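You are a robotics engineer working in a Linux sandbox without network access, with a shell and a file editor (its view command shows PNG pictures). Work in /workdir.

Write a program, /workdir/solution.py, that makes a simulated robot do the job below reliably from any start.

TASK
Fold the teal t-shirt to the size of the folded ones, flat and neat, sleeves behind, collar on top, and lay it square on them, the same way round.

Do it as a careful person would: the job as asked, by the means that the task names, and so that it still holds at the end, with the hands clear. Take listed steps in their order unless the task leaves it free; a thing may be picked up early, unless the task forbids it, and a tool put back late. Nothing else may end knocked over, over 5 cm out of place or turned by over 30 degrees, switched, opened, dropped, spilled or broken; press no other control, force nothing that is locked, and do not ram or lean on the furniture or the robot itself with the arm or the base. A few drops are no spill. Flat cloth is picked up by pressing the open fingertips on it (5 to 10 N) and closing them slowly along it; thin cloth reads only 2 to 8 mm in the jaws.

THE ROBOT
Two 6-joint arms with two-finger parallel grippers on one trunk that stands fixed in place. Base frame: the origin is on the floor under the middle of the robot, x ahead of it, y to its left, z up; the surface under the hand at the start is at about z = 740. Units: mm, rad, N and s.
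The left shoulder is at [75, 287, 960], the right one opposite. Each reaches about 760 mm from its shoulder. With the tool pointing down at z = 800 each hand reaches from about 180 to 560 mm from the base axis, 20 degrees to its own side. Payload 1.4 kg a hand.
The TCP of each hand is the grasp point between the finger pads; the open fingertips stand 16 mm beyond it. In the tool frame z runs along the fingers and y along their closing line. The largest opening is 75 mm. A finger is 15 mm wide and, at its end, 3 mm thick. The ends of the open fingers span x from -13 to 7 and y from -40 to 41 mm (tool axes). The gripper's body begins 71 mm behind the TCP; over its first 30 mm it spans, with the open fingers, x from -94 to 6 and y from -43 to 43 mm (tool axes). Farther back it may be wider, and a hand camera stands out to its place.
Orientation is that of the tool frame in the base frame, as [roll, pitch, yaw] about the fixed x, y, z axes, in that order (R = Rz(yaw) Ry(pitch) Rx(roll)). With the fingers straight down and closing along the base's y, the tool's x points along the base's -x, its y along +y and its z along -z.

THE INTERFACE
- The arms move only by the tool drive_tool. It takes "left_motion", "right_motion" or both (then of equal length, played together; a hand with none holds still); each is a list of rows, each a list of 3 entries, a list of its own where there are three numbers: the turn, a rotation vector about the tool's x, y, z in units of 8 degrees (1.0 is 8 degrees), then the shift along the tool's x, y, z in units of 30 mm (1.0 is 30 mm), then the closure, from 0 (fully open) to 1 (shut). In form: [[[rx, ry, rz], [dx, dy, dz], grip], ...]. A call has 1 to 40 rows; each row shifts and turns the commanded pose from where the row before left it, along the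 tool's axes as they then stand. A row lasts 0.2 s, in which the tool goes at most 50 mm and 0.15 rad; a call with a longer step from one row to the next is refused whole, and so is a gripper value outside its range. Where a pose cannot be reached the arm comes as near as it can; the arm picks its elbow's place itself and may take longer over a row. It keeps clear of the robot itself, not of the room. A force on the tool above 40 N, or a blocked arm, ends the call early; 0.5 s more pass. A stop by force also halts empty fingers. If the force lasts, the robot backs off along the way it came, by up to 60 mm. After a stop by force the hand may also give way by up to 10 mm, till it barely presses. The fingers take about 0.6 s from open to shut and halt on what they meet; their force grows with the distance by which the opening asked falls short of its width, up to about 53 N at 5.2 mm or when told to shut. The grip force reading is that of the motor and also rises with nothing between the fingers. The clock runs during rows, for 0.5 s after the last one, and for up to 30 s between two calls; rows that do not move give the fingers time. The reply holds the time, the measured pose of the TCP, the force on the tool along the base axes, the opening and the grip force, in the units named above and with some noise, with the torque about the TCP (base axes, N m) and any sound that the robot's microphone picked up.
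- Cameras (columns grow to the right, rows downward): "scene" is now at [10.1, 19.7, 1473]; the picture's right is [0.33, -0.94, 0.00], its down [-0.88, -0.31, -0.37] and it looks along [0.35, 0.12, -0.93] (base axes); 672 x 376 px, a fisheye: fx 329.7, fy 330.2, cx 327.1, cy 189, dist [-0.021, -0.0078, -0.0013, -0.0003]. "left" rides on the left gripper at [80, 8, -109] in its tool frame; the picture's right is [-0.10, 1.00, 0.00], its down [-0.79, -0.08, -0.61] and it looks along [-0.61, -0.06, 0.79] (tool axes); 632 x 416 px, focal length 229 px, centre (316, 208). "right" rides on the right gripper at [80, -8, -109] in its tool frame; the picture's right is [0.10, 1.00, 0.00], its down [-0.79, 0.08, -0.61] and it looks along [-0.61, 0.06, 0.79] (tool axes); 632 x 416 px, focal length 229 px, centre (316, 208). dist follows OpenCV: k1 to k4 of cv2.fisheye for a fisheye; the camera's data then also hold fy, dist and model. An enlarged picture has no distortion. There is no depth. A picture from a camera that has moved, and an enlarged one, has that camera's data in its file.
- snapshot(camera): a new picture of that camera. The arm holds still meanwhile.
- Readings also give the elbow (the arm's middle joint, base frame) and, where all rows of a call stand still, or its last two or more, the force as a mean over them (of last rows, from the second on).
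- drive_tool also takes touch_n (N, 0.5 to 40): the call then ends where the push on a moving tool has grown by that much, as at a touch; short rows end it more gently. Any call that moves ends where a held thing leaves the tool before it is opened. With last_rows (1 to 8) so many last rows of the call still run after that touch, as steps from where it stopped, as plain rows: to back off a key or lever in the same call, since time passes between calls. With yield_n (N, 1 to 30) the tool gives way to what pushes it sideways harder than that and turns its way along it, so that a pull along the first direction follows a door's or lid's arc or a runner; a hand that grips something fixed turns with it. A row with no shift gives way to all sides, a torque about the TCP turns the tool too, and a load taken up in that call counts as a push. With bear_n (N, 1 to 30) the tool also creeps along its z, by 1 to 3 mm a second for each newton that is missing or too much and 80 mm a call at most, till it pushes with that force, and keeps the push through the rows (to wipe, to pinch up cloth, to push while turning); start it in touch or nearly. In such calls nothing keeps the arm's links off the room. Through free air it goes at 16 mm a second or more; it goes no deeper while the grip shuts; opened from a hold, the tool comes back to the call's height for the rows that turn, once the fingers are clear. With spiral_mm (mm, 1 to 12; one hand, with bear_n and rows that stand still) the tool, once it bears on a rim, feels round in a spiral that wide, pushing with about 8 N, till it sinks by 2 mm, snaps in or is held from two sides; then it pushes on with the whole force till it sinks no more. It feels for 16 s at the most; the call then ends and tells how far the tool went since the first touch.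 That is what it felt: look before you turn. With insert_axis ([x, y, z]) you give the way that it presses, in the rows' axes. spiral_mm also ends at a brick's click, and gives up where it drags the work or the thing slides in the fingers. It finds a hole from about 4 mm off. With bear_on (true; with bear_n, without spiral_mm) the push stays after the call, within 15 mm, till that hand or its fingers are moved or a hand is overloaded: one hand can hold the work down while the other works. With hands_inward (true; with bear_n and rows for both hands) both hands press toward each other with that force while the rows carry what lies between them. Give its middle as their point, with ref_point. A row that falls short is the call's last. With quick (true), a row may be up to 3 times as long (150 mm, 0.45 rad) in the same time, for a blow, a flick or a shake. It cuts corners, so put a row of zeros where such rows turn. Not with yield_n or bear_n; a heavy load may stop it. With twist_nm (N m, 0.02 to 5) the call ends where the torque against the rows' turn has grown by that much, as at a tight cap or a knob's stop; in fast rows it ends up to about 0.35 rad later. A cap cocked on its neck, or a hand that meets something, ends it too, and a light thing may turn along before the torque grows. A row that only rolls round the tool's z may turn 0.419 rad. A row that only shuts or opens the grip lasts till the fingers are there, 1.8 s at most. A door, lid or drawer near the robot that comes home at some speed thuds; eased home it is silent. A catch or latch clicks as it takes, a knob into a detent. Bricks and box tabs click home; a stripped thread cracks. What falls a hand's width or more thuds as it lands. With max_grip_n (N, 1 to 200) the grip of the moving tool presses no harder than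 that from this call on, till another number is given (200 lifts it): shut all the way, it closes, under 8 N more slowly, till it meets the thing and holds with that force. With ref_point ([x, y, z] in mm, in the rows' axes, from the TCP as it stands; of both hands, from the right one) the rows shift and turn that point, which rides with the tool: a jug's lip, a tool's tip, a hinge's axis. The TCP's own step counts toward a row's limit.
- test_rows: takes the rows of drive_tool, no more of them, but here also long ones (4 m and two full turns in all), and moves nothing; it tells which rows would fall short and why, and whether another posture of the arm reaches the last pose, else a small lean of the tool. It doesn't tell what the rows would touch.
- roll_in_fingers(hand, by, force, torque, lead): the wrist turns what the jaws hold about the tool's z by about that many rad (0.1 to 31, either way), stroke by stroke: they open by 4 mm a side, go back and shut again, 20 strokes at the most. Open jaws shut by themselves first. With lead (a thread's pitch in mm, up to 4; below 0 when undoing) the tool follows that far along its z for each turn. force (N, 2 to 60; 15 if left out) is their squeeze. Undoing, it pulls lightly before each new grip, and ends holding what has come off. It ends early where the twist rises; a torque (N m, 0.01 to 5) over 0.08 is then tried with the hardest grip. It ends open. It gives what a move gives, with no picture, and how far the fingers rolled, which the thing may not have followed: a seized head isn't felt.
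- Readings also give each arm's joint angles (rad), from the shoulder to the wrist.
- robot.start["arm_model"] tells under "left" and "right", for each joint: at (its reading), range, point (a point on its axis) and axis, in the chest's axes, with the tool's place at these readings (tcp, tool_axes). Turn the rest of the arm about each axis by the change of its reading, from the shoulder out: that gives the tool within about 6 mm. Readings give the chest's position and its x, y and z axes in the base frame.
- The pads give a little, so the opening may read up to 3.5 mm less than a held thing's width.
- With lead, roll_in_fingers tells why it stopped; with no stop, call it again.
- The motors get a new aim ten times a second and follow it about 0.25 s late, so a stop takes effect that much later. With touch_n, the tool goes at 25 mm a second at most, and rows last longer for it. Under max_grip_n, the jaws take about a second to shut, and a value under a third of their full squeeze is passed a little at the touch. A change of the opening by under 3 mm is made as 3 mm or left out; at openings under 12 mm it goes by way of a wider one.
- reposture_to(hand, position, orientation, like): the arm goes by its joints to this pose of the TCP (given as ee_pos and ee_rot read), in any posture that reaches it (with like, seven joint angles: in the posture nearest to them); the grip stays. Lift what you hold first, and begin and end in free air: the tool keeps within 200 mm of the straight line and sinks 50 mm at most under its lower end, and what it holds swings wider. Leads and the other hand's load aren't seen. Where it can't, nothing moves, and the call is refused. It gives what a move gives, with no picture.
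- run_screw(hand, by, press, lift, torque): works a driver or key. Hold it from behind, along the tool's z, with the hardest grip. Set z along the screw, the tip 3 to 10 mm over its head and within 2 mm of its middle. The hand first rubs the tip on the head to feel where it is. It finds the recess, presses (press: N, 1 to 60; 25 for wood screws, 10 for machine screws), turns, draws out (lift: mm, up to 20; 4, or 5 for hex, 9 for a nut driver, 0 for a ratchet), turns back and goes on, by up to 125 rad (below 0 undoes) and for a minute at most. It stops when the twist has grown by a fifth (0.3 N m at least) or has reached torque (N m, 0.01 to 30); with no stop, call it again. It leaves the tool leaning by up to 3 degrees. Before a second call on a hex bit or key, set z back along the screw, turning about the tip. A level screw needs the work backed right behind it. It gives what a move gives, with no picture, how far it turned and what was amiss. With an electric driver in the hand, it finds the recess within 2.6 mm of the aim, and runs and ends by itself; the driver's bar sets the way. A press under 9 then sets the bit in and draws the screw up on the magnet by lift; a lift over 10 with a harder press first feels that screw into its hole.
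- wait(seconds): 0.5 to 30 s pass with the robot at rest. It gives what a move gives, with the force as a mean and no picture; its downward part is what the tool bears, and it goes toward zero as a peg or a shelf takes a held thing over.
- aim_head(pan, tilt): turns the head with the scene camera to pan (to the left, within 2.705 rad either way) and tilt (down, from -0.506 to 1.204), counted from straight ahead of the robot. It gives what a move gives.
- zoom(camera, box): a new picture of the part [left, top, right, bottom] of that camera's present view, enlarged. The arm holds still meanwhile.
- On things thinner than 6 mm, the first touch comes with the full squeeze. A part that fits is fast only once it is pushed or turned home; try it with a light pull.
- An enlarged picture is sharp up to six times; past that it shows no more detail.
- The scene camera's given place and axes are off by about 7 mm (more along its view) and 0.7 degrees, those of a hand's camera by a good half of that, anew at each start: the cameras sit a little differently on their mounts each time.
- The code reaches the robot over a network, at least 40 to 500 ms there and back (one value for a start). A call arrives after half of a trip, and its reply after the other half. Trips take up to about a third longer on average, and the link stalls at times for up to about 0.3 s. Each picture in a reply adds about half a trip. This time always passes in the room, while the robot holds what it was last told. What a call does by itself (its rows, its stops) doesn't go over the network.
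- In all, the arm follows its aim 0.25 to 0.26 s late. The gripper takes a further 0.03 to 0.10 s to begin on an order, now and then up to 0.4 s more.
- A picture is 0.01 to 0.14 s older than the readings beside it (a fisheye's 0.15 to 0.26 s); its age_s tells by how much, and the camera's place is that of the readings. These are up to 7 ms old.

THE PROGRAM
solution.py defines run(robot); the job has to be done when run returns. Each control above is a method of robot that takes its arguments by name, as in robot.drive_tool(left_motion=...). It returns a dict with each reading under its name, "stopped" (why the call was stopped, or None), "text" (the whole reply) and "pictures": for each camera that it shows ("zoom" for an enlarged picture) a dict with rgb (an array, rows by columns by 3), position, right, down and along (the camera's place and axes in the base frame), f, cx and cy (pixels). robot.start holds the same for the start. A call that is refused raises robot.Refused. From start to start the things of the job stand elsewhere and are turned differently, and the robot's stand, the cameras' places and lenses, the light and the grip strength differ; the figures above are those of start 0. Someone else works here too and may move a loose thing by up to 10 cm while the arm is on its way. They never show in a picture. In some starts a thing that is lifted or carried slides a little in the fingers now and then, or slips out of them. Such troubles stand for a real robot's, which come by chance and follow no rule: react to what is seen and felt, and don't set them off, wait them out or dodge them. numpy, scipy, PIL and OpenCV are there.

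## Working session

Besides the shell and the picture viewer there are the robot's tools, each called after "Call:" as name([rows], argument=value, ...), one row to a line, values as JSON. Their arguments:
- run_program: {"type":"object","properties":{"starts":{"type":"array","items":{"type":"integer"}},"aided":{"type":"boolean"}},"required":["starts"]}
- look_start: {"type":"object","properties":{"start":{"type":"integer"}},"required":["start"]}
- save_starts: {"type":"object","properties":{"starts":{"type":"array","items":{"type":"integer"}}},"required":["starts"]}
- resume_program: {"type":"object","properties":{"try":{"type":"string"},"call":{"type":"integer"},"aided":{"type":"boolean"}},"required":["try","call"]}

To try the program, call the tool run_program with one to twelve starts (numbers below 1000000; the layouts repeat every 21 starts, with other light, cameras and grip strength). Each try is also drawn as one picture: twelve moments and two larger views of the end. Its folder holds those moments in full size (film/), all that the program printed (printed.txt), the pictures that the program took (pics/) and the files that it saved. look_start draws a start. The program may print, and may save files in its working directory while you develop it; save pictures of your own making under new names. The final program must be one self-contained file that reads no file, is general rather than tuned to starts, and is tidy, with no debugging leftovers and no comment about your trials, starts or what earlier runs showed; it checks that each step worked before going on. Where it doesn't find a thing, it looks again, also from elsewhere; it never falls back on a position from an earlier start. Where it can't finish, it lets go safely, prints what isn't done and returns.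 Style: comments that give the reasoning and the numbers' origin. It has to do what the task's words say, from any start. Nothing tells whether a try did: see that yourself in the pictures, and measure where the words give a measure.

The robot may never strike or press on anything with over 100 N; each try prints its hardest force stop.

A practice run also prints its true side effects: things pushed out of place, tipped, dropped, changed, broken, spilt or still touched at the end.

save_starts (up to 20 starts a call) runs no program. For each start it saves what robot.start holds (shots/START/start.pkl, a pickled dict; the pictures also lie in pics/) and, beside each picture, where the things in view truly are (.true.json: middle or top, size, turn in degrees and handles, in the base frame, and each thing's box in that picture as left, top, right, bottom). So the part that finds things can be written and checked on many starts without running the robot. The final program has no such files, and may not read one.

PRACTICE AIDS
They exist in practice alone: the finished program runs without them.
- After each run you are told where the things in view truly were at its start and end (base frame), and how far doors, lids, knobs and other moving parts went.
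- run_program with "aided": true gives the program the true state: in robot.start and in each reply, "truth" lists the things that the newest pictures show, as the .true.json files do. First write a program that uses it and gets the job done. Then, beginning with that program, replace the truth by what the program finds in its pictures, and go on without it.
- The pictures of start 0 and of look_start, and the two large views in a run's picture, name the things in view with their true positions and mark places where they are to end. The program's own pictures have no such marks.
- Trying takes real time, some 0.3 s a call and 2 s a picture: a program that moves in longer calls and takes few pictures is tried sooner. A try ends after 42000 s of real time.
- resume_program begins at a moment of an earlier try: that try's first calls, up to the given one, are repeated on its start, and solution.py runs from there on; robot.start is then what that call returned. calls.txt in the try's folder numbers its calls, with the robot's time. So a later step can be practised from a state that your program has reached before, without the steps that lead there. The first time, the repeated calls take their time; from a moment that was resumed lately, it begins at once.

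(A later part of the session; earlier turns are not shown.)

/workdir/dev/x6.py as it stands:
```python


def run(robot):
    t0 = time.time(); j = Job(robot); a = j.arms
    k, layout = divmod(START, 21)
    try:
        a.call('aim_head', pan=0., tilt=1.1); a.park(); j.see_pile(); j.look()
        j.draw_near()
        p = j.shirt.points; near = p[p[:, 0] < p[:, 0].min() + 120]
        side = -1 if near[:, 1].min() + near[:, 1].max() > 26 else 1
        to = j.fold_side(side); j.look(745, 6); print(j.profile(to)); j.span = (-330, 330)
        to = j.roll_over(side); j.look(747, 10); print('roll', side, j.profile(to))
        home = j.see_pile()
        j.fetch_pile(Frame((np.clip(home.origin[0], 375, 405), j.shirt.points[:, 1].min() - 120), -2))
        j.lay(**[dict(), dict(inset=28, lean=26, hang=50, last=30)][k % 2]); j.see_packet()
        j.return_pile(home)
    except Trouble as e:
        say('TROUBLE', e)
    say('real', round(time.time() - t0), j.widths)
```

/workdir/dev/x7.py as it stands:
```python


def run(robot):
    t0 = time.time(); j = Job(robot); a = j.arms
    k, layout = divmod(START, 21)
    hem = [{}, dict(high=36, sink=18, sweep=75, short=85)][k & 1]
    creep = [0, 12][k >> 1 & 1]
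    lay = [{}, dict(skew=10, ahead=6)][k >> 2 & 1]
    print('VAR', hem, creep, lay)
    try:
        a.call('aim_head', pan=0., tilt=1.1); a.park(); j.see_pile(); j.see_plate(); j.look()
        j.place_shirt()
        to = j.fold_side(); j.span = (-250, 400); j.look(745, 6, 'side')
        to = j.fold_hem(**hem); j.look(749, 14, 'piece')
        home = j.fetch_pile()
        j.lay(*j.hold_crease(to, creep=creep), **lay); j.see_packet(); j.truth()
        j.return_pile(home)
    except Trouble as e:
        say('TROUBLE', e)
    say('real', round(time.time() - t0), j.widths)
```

View /workdir/pics/sheet.png

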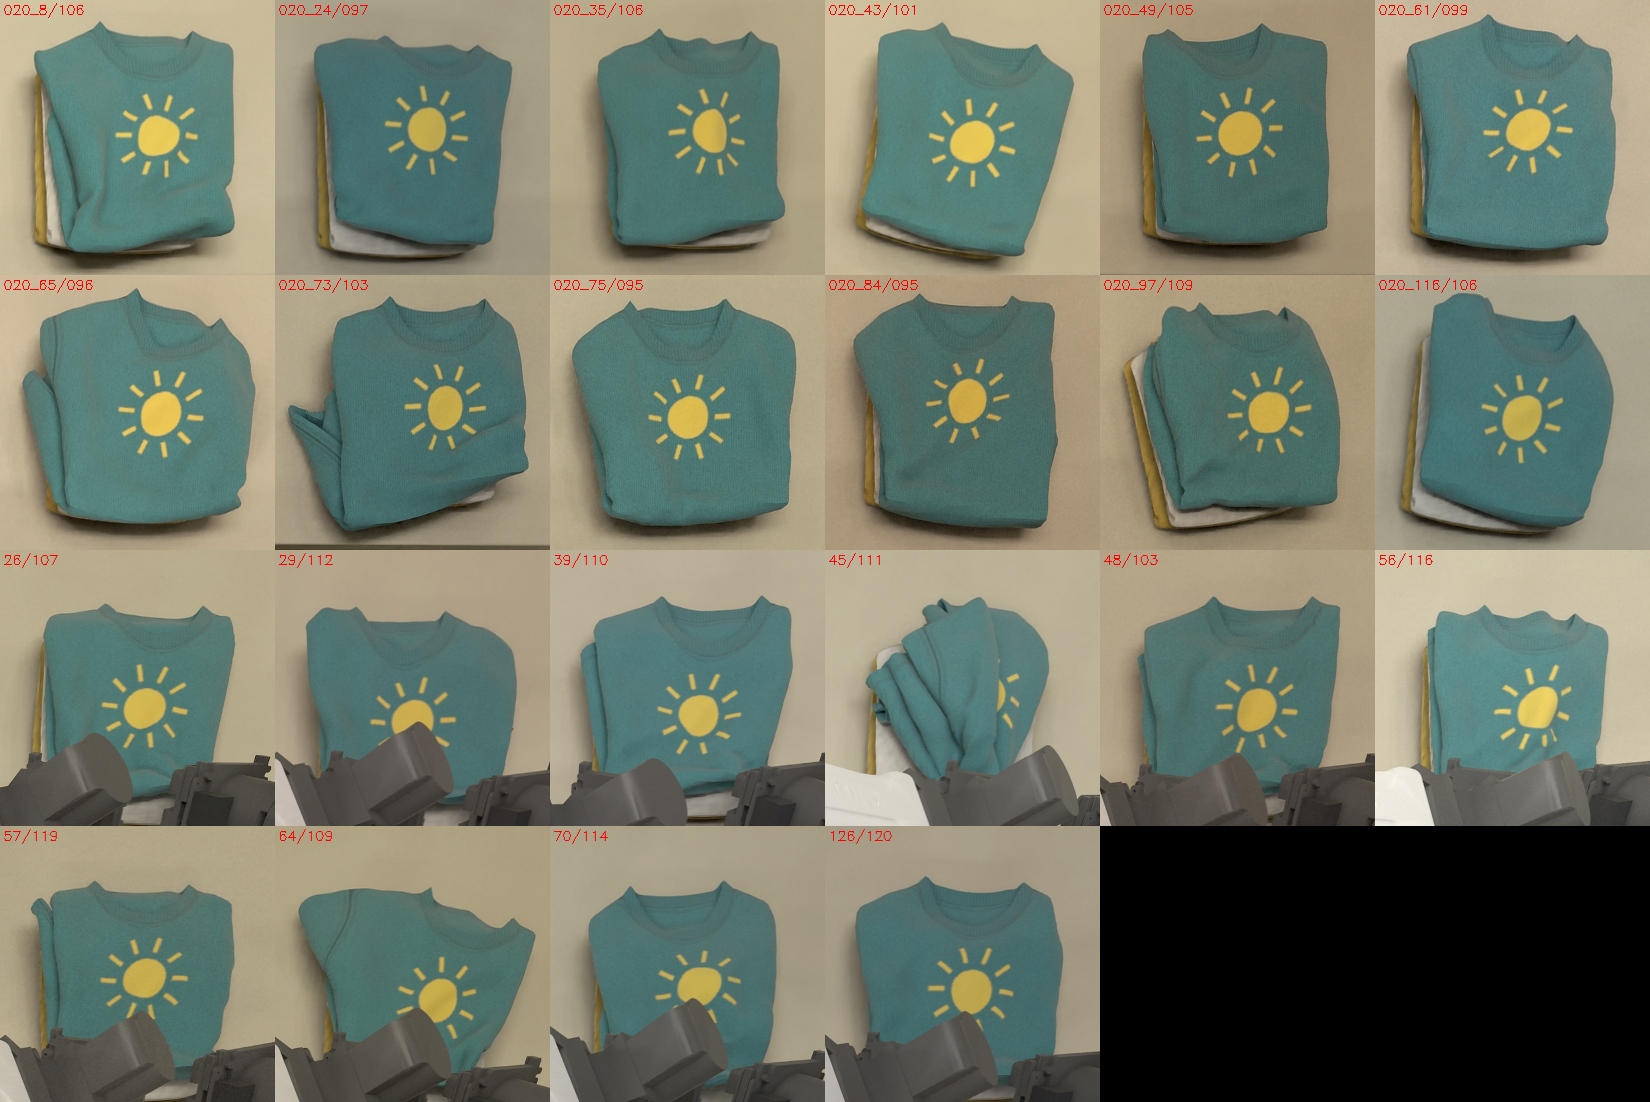

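```bash
cd /workdir; ls dev; wc -l dev/base.py dev/job.py dev/job_F1.py dev/base_F1.py dev/x6.py dev/x7.py
```

```text
al.py
att.py
att2.py
att3.py
base.py
base_F1.py
coll.py
coll2.py
crop.py
ends.py
geo.py
job.py
job_019.py
job_024.py
job_F1.py
kin.py
lay.py
lib.py
mk.sh
mock.py
old
ops.py
packets.py
sheet.py
spheres.npy
stage.py
tops.py
x1.py
x2.py
x3.py
x4.py
x5.py
x6.py
x7.py
x8.py
x9.py
  392 dev/base.py
  341 dev/job.py
  304 dev/job_F1.py
  391 dev/base_F1.py
   19 dev/x6.py
   20 dev/x7.py
 1467 total
```

```bash
cd /workdir; cat dev/base.py
```

```text
import time
import cv2
import numpy as np
from scipy import ndimage
from scipy.optimize import least_squares, minimize
from scipy.spatial.transform import Rotation

import os, builtins
START = int(os.getcwd().rsplit('start', 1)[1]) if 'start' in os.getcwd() and os.getcwd()[-1].isdigit() else 0
TRY = int(os.path.basename(os.getcwd())[:3]) if os.path.basename(os.getcwd())[:3].isdigit() else 0
def print(*a):
    with open('log.txt', 'a') as f: builtins.print(*a, file=f)
def say(*a):
    print(*a); builtins.print(*a)
np.set_printoptions(precision=1, suppress=True, linewidth=170)
HANDS = ('left', 'right')
SIDE = {'left': 1, 'right': -1}
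UP = np.array([0., 0., 1.])
TABLE = 740.
CLOTH = 744.
TIP = 16.


FLIP = np.diag([-1., 1., -1.])


class Trouble(Exception):
    pass


def attitude(yaw, pitch=0., roll=0.):
    return Rotation.from_euler('ZXY', [yaw, roll, -pitch], degrees=True).as_matrix() @ FLIP


def angles(R):
    yaw, roll, pitch = Rotation.from_matrix(R @ FLIP).as_euler('ZXY', degrees=True)
    return np.array([yaw, -pitch, roll])


def rotvec(R):
    return Rotation.from_matrix(R).as_rotvec()


def rotmat(v):
    return Rotation.from_rotvec(v).as_matrix()


class Frame:
    def __init__(self, origin, angle):
        self.origin, self.angle = np.array([origin[0], origin[1], 0.]), angle
        c, s = np.cos(np.radians(angle)), np.sin(np.radians(angle))
        self.u, self.v = np.array([c, s, 0.]), np.array([-s, c, 0.])

    def at(self, u, v, z=0.):
        return self.origin + u * self.u + v * self.v + z * UP

    def local(self, p):
        d = np.asarray(p)[..., :2] - self.origin[:2]
        return np.stack([d @ self.u[:2], d @ self.v[:2]], -1)


BASE = {'left': np.array([60., 300., 960.]), 'right': np.array([60., -300., 960.])}
UPPER, FORE = 264., 252.2
BODY = np.array([(x, y, z) for x in (6, -94) for y in (-43, 43) for z in (-71, -101, -130)]
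                + [(x, y, z) for x in (65, 95) for y in (-22, 22) for z in (-95, -125)]
                + [(-3, y, -35) for y in (-14, 14)], float)
PLATE_X, PLATE_Z = 167., 852.


def margins(hand, tip, R, floor):
    x, z = R[:, 0], R[:, 2]
    tcp = tip - TIP * z
    wrist = tcp - 166.3 * z - 44 * x - BASE[hand]
    out = np.array([wrist[0], wrist[1], 0.]) / np.hypot(wrist[0], wrist[1])
    dip = np.arctan2(z @ out, z[2]) % (2 * np.pi)
    r, h = wrist @ out - 74 * np.sin(dip) - 20, wrist[2] - 74 * np.cos(dip)
    span = np.hypot(r, h)
    elbow = np.arccos(np.clip((span ** 2 - UPPER ** 2 - FORE ** 2) / (2 * UPPER * FORE), -1, .995))
    shoulder = np.arctan2(r, h) - np.arctan2(FORE * np.sin(elbow), UPPER + FORE * np.cos(elbow))
    bend = dip - shoulder - elbow - np.arctan2(60, 245)
    x0 = np.cos(dip) * out - np.sin(dip) * UP
    roll = np.arctan2(np.cross(x0, x) @ z, x0 @ x)
    body = tcp + BODY @ R.T
    dx, dz = body[:, 0] - PLATE_X, body[:, 2] - PLATE_Z
    plate = np.where((dx > 0) & (dz > 0), np.hypot(dx, dz), np.maximum(dx, dz))
    return np.concatenate([[(UPPER + FORE - span - 16) / 200, 1.466 - abs(bend), 1.98 - abs(roll)],
                           (plate - 24) / 200, (body[:-2, 2] - floor) / 200])


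def feasible(hand, tips, want, weights=(1, 1, 1), floor=750., guess=None, bias=None):
    want, weights = np.radians(want), np.array(weights, float)
    shift, turn = bias or (np.zeros(3), np.eye(3))

    def room(d):
        R = attitude(*np.degrees(want + d))
        return np.concatenate([margins(hand, t - shift, turn.T @ R, floor) for t in tips])

    d = np.zeros(3)
    if room(d).min() < 0:
        d = minimize(lambda d: (weights * d * d).sum() / weights.max(), d if guess is None else np.radians(guess) - want, method='SLSQP',
                     constraints={'type': 'ineq', 'fun': room}, bounds=[(-1.5, 1.5)] * 3,
                     options={'maxiter': 80, 'ftol': 1e-8}).x
        if room(d).min() < -.01: print('  nosolve', hand, tips[0], np.degrees(d), room(d).argmin(), round(room(d).min(), 2))
    return np.degrees(want + d)


class Arms:
    def __init__(self, robot):
        self.robot, self.state = robot, robot.start
        self.aim = {h: self.reading(h) for h in HANDS}
        self.opening = {h: self.width(h) if self.state[h + '_finger_force'] < 8 else 0. for h in HANDS}
        self.bias = {h: (np.zeros(3), np.eye(3)) for h in HANDS}
        self.goal = dict(self.aim)
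        self.n = 0; self.verbose = False

    def call(self, name, **args):
        reply = getattr(self.robot, name)(**args); self.n += 1
        if 'left_ee_pos' in reply:
            self.state = reply
        return reply

    def width(self, h):
        return self.state[h + '_gripper_width']

    def reading(self, h):
        R = Rotation.from_euler('xyz', self.state[h + '_ee_rot']).as_matrix()
        return np.array(self.state[h + '_ee_pos']) + TIP * R[:, 2], R

    def actual(self, h):
        (tip, R), (shift, turn) = self.reading(h), self.bias[h]
        return tip + shift, turn @ R

    def planned(self, h):
        (tip, R), (shift, turn) = self.aim[h], self.bias[h]
        return tip + shift, turn @ R

    def show(self, tag, hs=HANDS):
        f = lambda v: ','.join(f'{x:.0f}' for x in v)
        o = f"[{self.n} t={self.state['clock']:.0f}] {tag}"
        for h in hs:
            T, R = self.actual(h); P, S = self.planned(h)
            o += f" | {h[0]} {f(T)} a{f(angles(R))} e{f(T-P)} r{f(np.degrees(rotvec(R@S.T)))} F{f(self.state[h+'_contact_force'])} w{self.width(h)}"
        print(o)

    def rows(self, paths, step, turn_step):
        """paths: hand -> [(tip, R, opening)]"""
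        count = max(map(len, paths.values()))
        last = {h: self.aim[h] for h in paths}
        rows, poses = {h: [] for h in paths}, {h: [] for h in paths}
        for k in range(count):
            nxt = {}
            for h, path in paths.items():
                tip, R, opening = path[min(k, len(path) - 1)]
                shift, turn = self.bias[h]
                nxt[h] = (tip - shift, turn.T @ R, self.opening[h] if opening is None else opening)
            parts = 1 + int(max(max(np.linalg.norm(nxt[h][0] - last[h][0]) / step,
                                    np.linalg.norm(rotvec(last[h][1].T @ nxt[h][1])) / turn_step) for h in paths))
            for h in paths:
                (T0, R0), (T1, R1, opening) = last[h], nxt[h]
                spin = rotvec(R0.T @ R1) / parts
                for j in range(1, parts + 1):
                    T, R = T0 + (T1 - T0) * j / parts, R0 @ rotmat(spin * j)
                    Tp, Rp = last[h]
                    shift = Rp.T @ (T - TIP * R[:, 2] - Tp + TIP * Rp[:, 2])
                    rows[h].append([(spin / np.radians(8)).tolist(), (shift / 30).tolist(), float(np.clip(1 - opening / 75, 0, 1))])
                    poses[h].append((T, R, opening))
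                    last[h] = (T, R)
        return rows, poses

    def clear(self, paths):
        every = 1 + max(map(len, paths.values())) // 38
        rows = self.rows({h: path[:-1:every] + path[-1:] for h, path in paths.items()}, 1000, 3)[0]
        text = self.call('test_rows', **{h + '_motion': rows[h] for h in paths})['text']
        if 'fall short' in text: print('   test:', text[:300])
        return 'would fall short' not in text

    def drive(self, paths, step=45., turn_step=.13, tag='', **options):
        rows, poses = self.rows(paths, step, turn_step)
        total = len(next(iter(rows.values())))
        for i in range(0, total, 40):
            reply = self.call('drive_tool', **{h + '_motion': rows[h][i:i + 40] for h in paths}, **options)
            short = bool(reply['stopped']) or 'out of reach' in reply['text']
            for h in paths:
                T, R, self.opening[h] = poses[h][min(i + 40, total) - 1]
                self.aim[h] = (T, R)
            std = ('clock', 'left_', 'right_', 'chest', 'head pan', 'left joints allow', 'right joints allow')
            ex = [l[:220] for l in reply['text'].split('\n') if not l.startswith(std + ('hardest', 'stops so'))]
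            if self.verbose or ex: self.show(tag, list(paths))
            for e in ex: print('    !', e)
            if short or 'bear_n' in options:
                for h in paths:
                    self.aim[h] = self.reading(h)
            if short:
                return False
        return True

    def settle(self, goals, tolerance=2.5, tries=2, axes=(1, 1, 1)):
        for _ in range(tries):
            paths = {}
            for h, (tip, R) in goals.items():
                (T, S), (Tp, Sp) = self.actual(h), self.planned(h)
                miss, skew = (tip - T) * axes, rotvec(R @ S.T)
                if np.linalg.norm(miss) > tolerance or np.linalg.norm(skew) > .02:
                    paths[h] = [(Tp + miss, rotmat(skew) @ Sp, None)]
            if not paths:
                return
            self.drive(paths, tag='settle')

    def track(self, paths, parts, tag=''):
        count = len(next(iter(paths.values())))
        ends = np.linspace(0, count, parts + 1).astype(int)
        lag = None
        for i, k in zip(ends, ends[1:]):
            new = {h: .8 * np.clip(self.planned(h)[0] - self.actual(h)[0], -25, 25) for h in paths}
            lag = lag or new
            self.must({h: [(T + lag[h] + (new[h] - lag[h]) * min(1, (j + 1) / 3), R, w) for j, (T, R, w) in enumerate(path[i:k])] for h, path in paths.items()}, tag=tag)
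            lag = new
            print('   track', tag, *[self.actual(h)[0] - path[k - 1][0] for h, path in paths.items()])

    def plan(self, ways, weights=(1, 1, 1), floor=750.):
        """ways: hand -> [(tip, (yaw, pitch, roll), opening)]"""
        paths = {}
        for h, way in ways.items():
            paths[h], guess = [], None
            for tip, want, opening in way:
                guess = feasible(h, [tip], want, weights, floor, guess, self.bias[h])
                paths[h].append((tip, attitude(*guess), opening))
        return paths

    def follow(self, ways, **options):
        return self.drive(self.plan(ways), **options)

    def travel(self, goals, tag='travel'):
        """goals: hand -> (tip, angles, opening); by an arc round the arm's own base"""
        ways = {}
        for h, (tip, want, opening) in goals.items():
            start, R = self.planned(h)
            first = angles(R)
            z0, z1 = (complex(*(p - BASE[h])[:2]) for p in (start, tip))
            way = []
            if abs(z1 - z0) > 70:
                high = [max(p[2], CRUISE) for p in (start, tip)]
                if start[2] < CRUISE - 20:
                    way.append((np.array([*start[:2], CRUISE]), first, None))
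                for t in np.linspace(0, 1, 2 + int(abs(z1 - z0) / 80))[1:]:
                    z = np.interp(t, (0, 1), np.abs([z0, z1])) * np.exp(1j * np.interp(t, (0, 1), np.angle([z0, z1])))
                    way.append((np.array([*(BASE[h][:2] + [z.real, z.imag]), np.interp(t, (0, 1), high)]), first + (np.array(want) - first) * t, opening))
            ways[h] = way
        paths = self.plan(ways)
        for h, (tip, want, opening) in goals.items():
            paths[h].append((tip, attitude(*feasible(h, [tip], want, bias=self.bias[h])), opening))
        self.must(paths, tag=tag)

    def must(self, paths, **options):
        if not self.drive(paths, **options):
            raise Trouble('a move was cut short ' + options.get('tag', ''))

    def park(self, hands=HANDS):
        self.travel({h: (*PARK[h], None) for h in hands}, tag='park')


CRUISE = 850.
PARK = {'left': (np.array([290., 440., 880.]), (0, 0, 0)), 'right': (np.array([270., -620., 880.]), (-30, 0, 0))}


def project(cam, points):
    d = np.asarray(points, float) - cam['position']
    x, y, z = d @ cam['right'], d @ cam['down'], d @ cam['along']
    if cam.get('model') == 'fisheye':
        r = np.hypot(x, y) + 1e-9
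        t, k = np.arctan2(r, z), cam['dist']
        t = t * (1 + k[0] * t ** 2 + k[1] * t ** 4 + k[2] * t ** 6 + k[3] * t ** 8)
        return np.stack([cam['cx'] + cam['f'] * t * x / r, cam['cy'] + cam['fy'] * t * y / r], -1)
    return np.stack([cam['cx'] + cam['f'] * x / z, cam['cy'] + cam['f'] * y / z], -1)


MAP_X, MAP_Y = np.arange(100., 900.), np.arange(-750., 650.)


def top_view(cam, z):
    X, Y = np.meshgrid(MAP_X, MAP_Y, indexing='ij')
    uv = project(cam, np.stack([X, Y, np.full_like(X, z)], -1)).astype(np.float32)
    return cv2.remap(cam['rgb'], uv[..., 0], uv[..., 1], cv2.INTER_LINEAR)


def square(n):
    return np.ones((n, n), np.uint8)


def segment(rgb):
    """Returns the teal mask and where nothing dark hides its border."""
    f = cv2.GaussianBlur(rgb, (3, 3), 0).astype(np.float32)
    red, cool = f[..., 0], (f[..., 1] + f[..., 2]) / 2
    table = red > .75 * np.percentile(red[red > 0], 90)
    mask = cool > 1.36 * np.median(cool[table] / red[table]) * red + 3
    dark = ~mask & (red < .42 * np.median(red[table]))
    dark = cv2.dilate(cv2.erode(dark.astype(np.uint8), square(7)), square(21))
    return cv2.morphologyEx(mask.astype(np.uint8), cv2.MORPH_OPEN, square(3)), dark == 0


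def yellow_spots(rgb):
    yellow = cv2.morphologyEx((rgb[..., 2] < .52 * rgb[..., 0]).astype(np.uint8), cv2.MORPH_OPEN, square(5))
    _, _, stats, centres = cv2.connectedComponentsWithStats(yellow)
    area = stats[:, cv2.CC_STAT_AREA]
    return np.array([centres[k] for k in np.argsort(-area) if 220 < area[k] < 6000]).reshape(-1, 2)


class Outline:
    def __init__(self, cam, z, thick=2.):
        self.heights, self.view = (z - thick / 2, z + thick / 2), top_view(cam, z)
        mask, clear = segment(self.view)
        mask = cv2.morphologyEx(mask, cv2.MORPH_CLOSE, square(5))
        rim = max(cv2.findContours(mask, cv2.RETR_EXTERNAL, cv2.CHAIN_APPROX_NONE)[0], key=cv2.contourArea)
        self.mask = cv2.drawContours(np.zeros_like(mask), [rim], 0, 1, -1)
        rim = rim[:, 0]
        self.points = np.stack([MAP_X[rim[:, 1]], MAP_Y[rim[:, 0]]], 1)
        self.clear = clear[rim[:, 1], rim[:, 0]]
        self.field = ndimage.gaussian_filter(cv2.distanceTransform(1 - self.mask, cv2.DIST_L2, 5) - cv2.distanceTransform(self.mask, cv2.DIST_L2, 5), 1.5)
        spots = yellow_spots(top_view(cam, self.heights[1]))[:, ::-1] + [MAP_X[0], MAP_Y[0]]
        self.sun = spots[self.distance(spots) < -40][:1]

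    def distance(self, p):
        return ndimage.map_coordinates(self.field, [p[..., 0] - MAP_X[0], p[..., 1] - MAP_Y[0]], order=1, mode='nearest')


def sightlines(cam, p):
    rays = cam['along'] + np.outer((p[:, 0] - cam['cx']) / cam['f'], cam['right']) + np.outer((p[:, 1] - cam['cy']) / cam['f'], cam['down'])
    return rays / np.linalg.norm(rays, axis=1)[:, None]


def register(cam, tip, outline, prior):
    mask, clear = segment(cam['rgb'])
    rims = [k[:, 0] for k in cv2.findContours(mask, cv2.RETR_EXTERNAL, cv2.CHAIN_APPROX_NONE)[0] if cv2.contourArea(k) > 200]
    if not rims:
        return None
    p = np.vstack(rims)
    p = p[clear[p[:, 1], p[:, 0]] & (p.min(1) > 2) & (p[:, 0] < mask.shape[1] - 3) & (p[:, 1] < mask.shape[0] - 3)][::3]
    rays = sightlines(cam, p)

    def hits(x, rays, z):
        turn = rotmat(x[3:])
        eye, r = tip + turn @ (cam['position'] - tip) + x[:3], rays @ turn.T
        reach = (z - eye[2]) / np.minimum(r[:, 2], -.05)
        return eye + r * reach[:, None], reach, -r[:, 2]

    def gaps(x):
        return np.minimum(*(outline.distance(hits(x, rays, z)[0]) for z in outline.heights))

    x = np.concatenate([prior[0], rotvec(prior[1])])
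    ground, reach, steep = hits(x, rays, outline.heights[0])
    use = (ground[:, 0] > 205) & (steep > .15)
    rays, sigma = rays[use], (.7 + (reach / cam['f'] + np.ptp(outline.heights) / 8) / np.maximum(steep, .1))[use]
    if len(rays) < 30:
        return None
    spots = sightlines(cam, yellow_spots(cam['rgb']))
    sun = [ray for ray in spots for p in outline.sun if np.linalg.norm(hits(x, ray[None], outline.heights[1])[0][0, :2] - p) < 60][:1]

    def mark(x):
        return ((hits(x, np.array(sun), outline.heights[1])[0][:, :2] - outline.sun) / [1.5, 7]).ravel() if sun else []

    spread, expect = np.array([15, 15, 5, .05, .05, .05]), np.array([0, 0, 3, 0, 0, 0])
    share = np.sqrt(40 / max(len(rays), 120))
    for scale in (30, 10, 3, 1.5, 1):
        weight = share / sigma / np.hypot(1, gaps(x) / sigma / scale)
        fit = least_squares(lambda x: np.concatenate([gaps(x) * weight, mark(x), (x - expect) / spread]), x,
                            x_scale=spread, jac='3-point', max_nfev=15)
        x = fit.x
    miss = np.median(abs(gaps(x) / sigma))
    sd = np.sqrt(np.diag(np.linalg.inv(fit.jac.T @ fit.jac)))
    print(f'   reg d{x[:3]} r{np.degrees(x[3:])} miss {miss:.2f} n{len(rays)} sd{sd[:3]}{np.degrees(sd[3:])} sun{mark(x)}')
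    return (x[:3], rotmat(x[3:])), miss


PILE_TOP = 782.


def find_pile(cam):
    view = top_view(cam, PILE_TOP - 9)
    f = cv2.GaussianBlur(view, (5, 5), 0).astype(np.float32) + 1
    red, blue = f[..., 0], f[..., 2]
    table = red > .75 * np.percentile(red[red > 5], 90)
    pale = (blue / red > 1.11 * np.median((blue / red)[table])) & (red > .55 * np.median(red[table]))
    pale = cv2.morphologyEx(cv2.morphologyEx(pale.astype(np.uint8), cv2.MORPH_CLOSE, square(5)), cv2.MORPH_OPEN, square(15))
    best = None
    for rim in cv2.findContours(pale, cv2.RETR_EXTERNAL, cv2.CHAIN_APPROX_NONE)[0]:
        p = np.stack([MAP_X[rim[:, 0, 1]], MAP_Y[rim[:, 0, 0]]], 1)
        centre, size, angle = cv2.minAreaRect(p.astype(np.float32))
        fill = cv2.contourArea(rim) / (size[0] * size[1] + 1)
        if 150 < min(size) and max(size) < 290 and fill > .8 and (best is None or fill > best[0]):
            f = Frame(centre, (angle + 45) % 90 - 45)
            best = fill, f, np.ptp(f.local(p), axis=0)
    return best, view, pale
```

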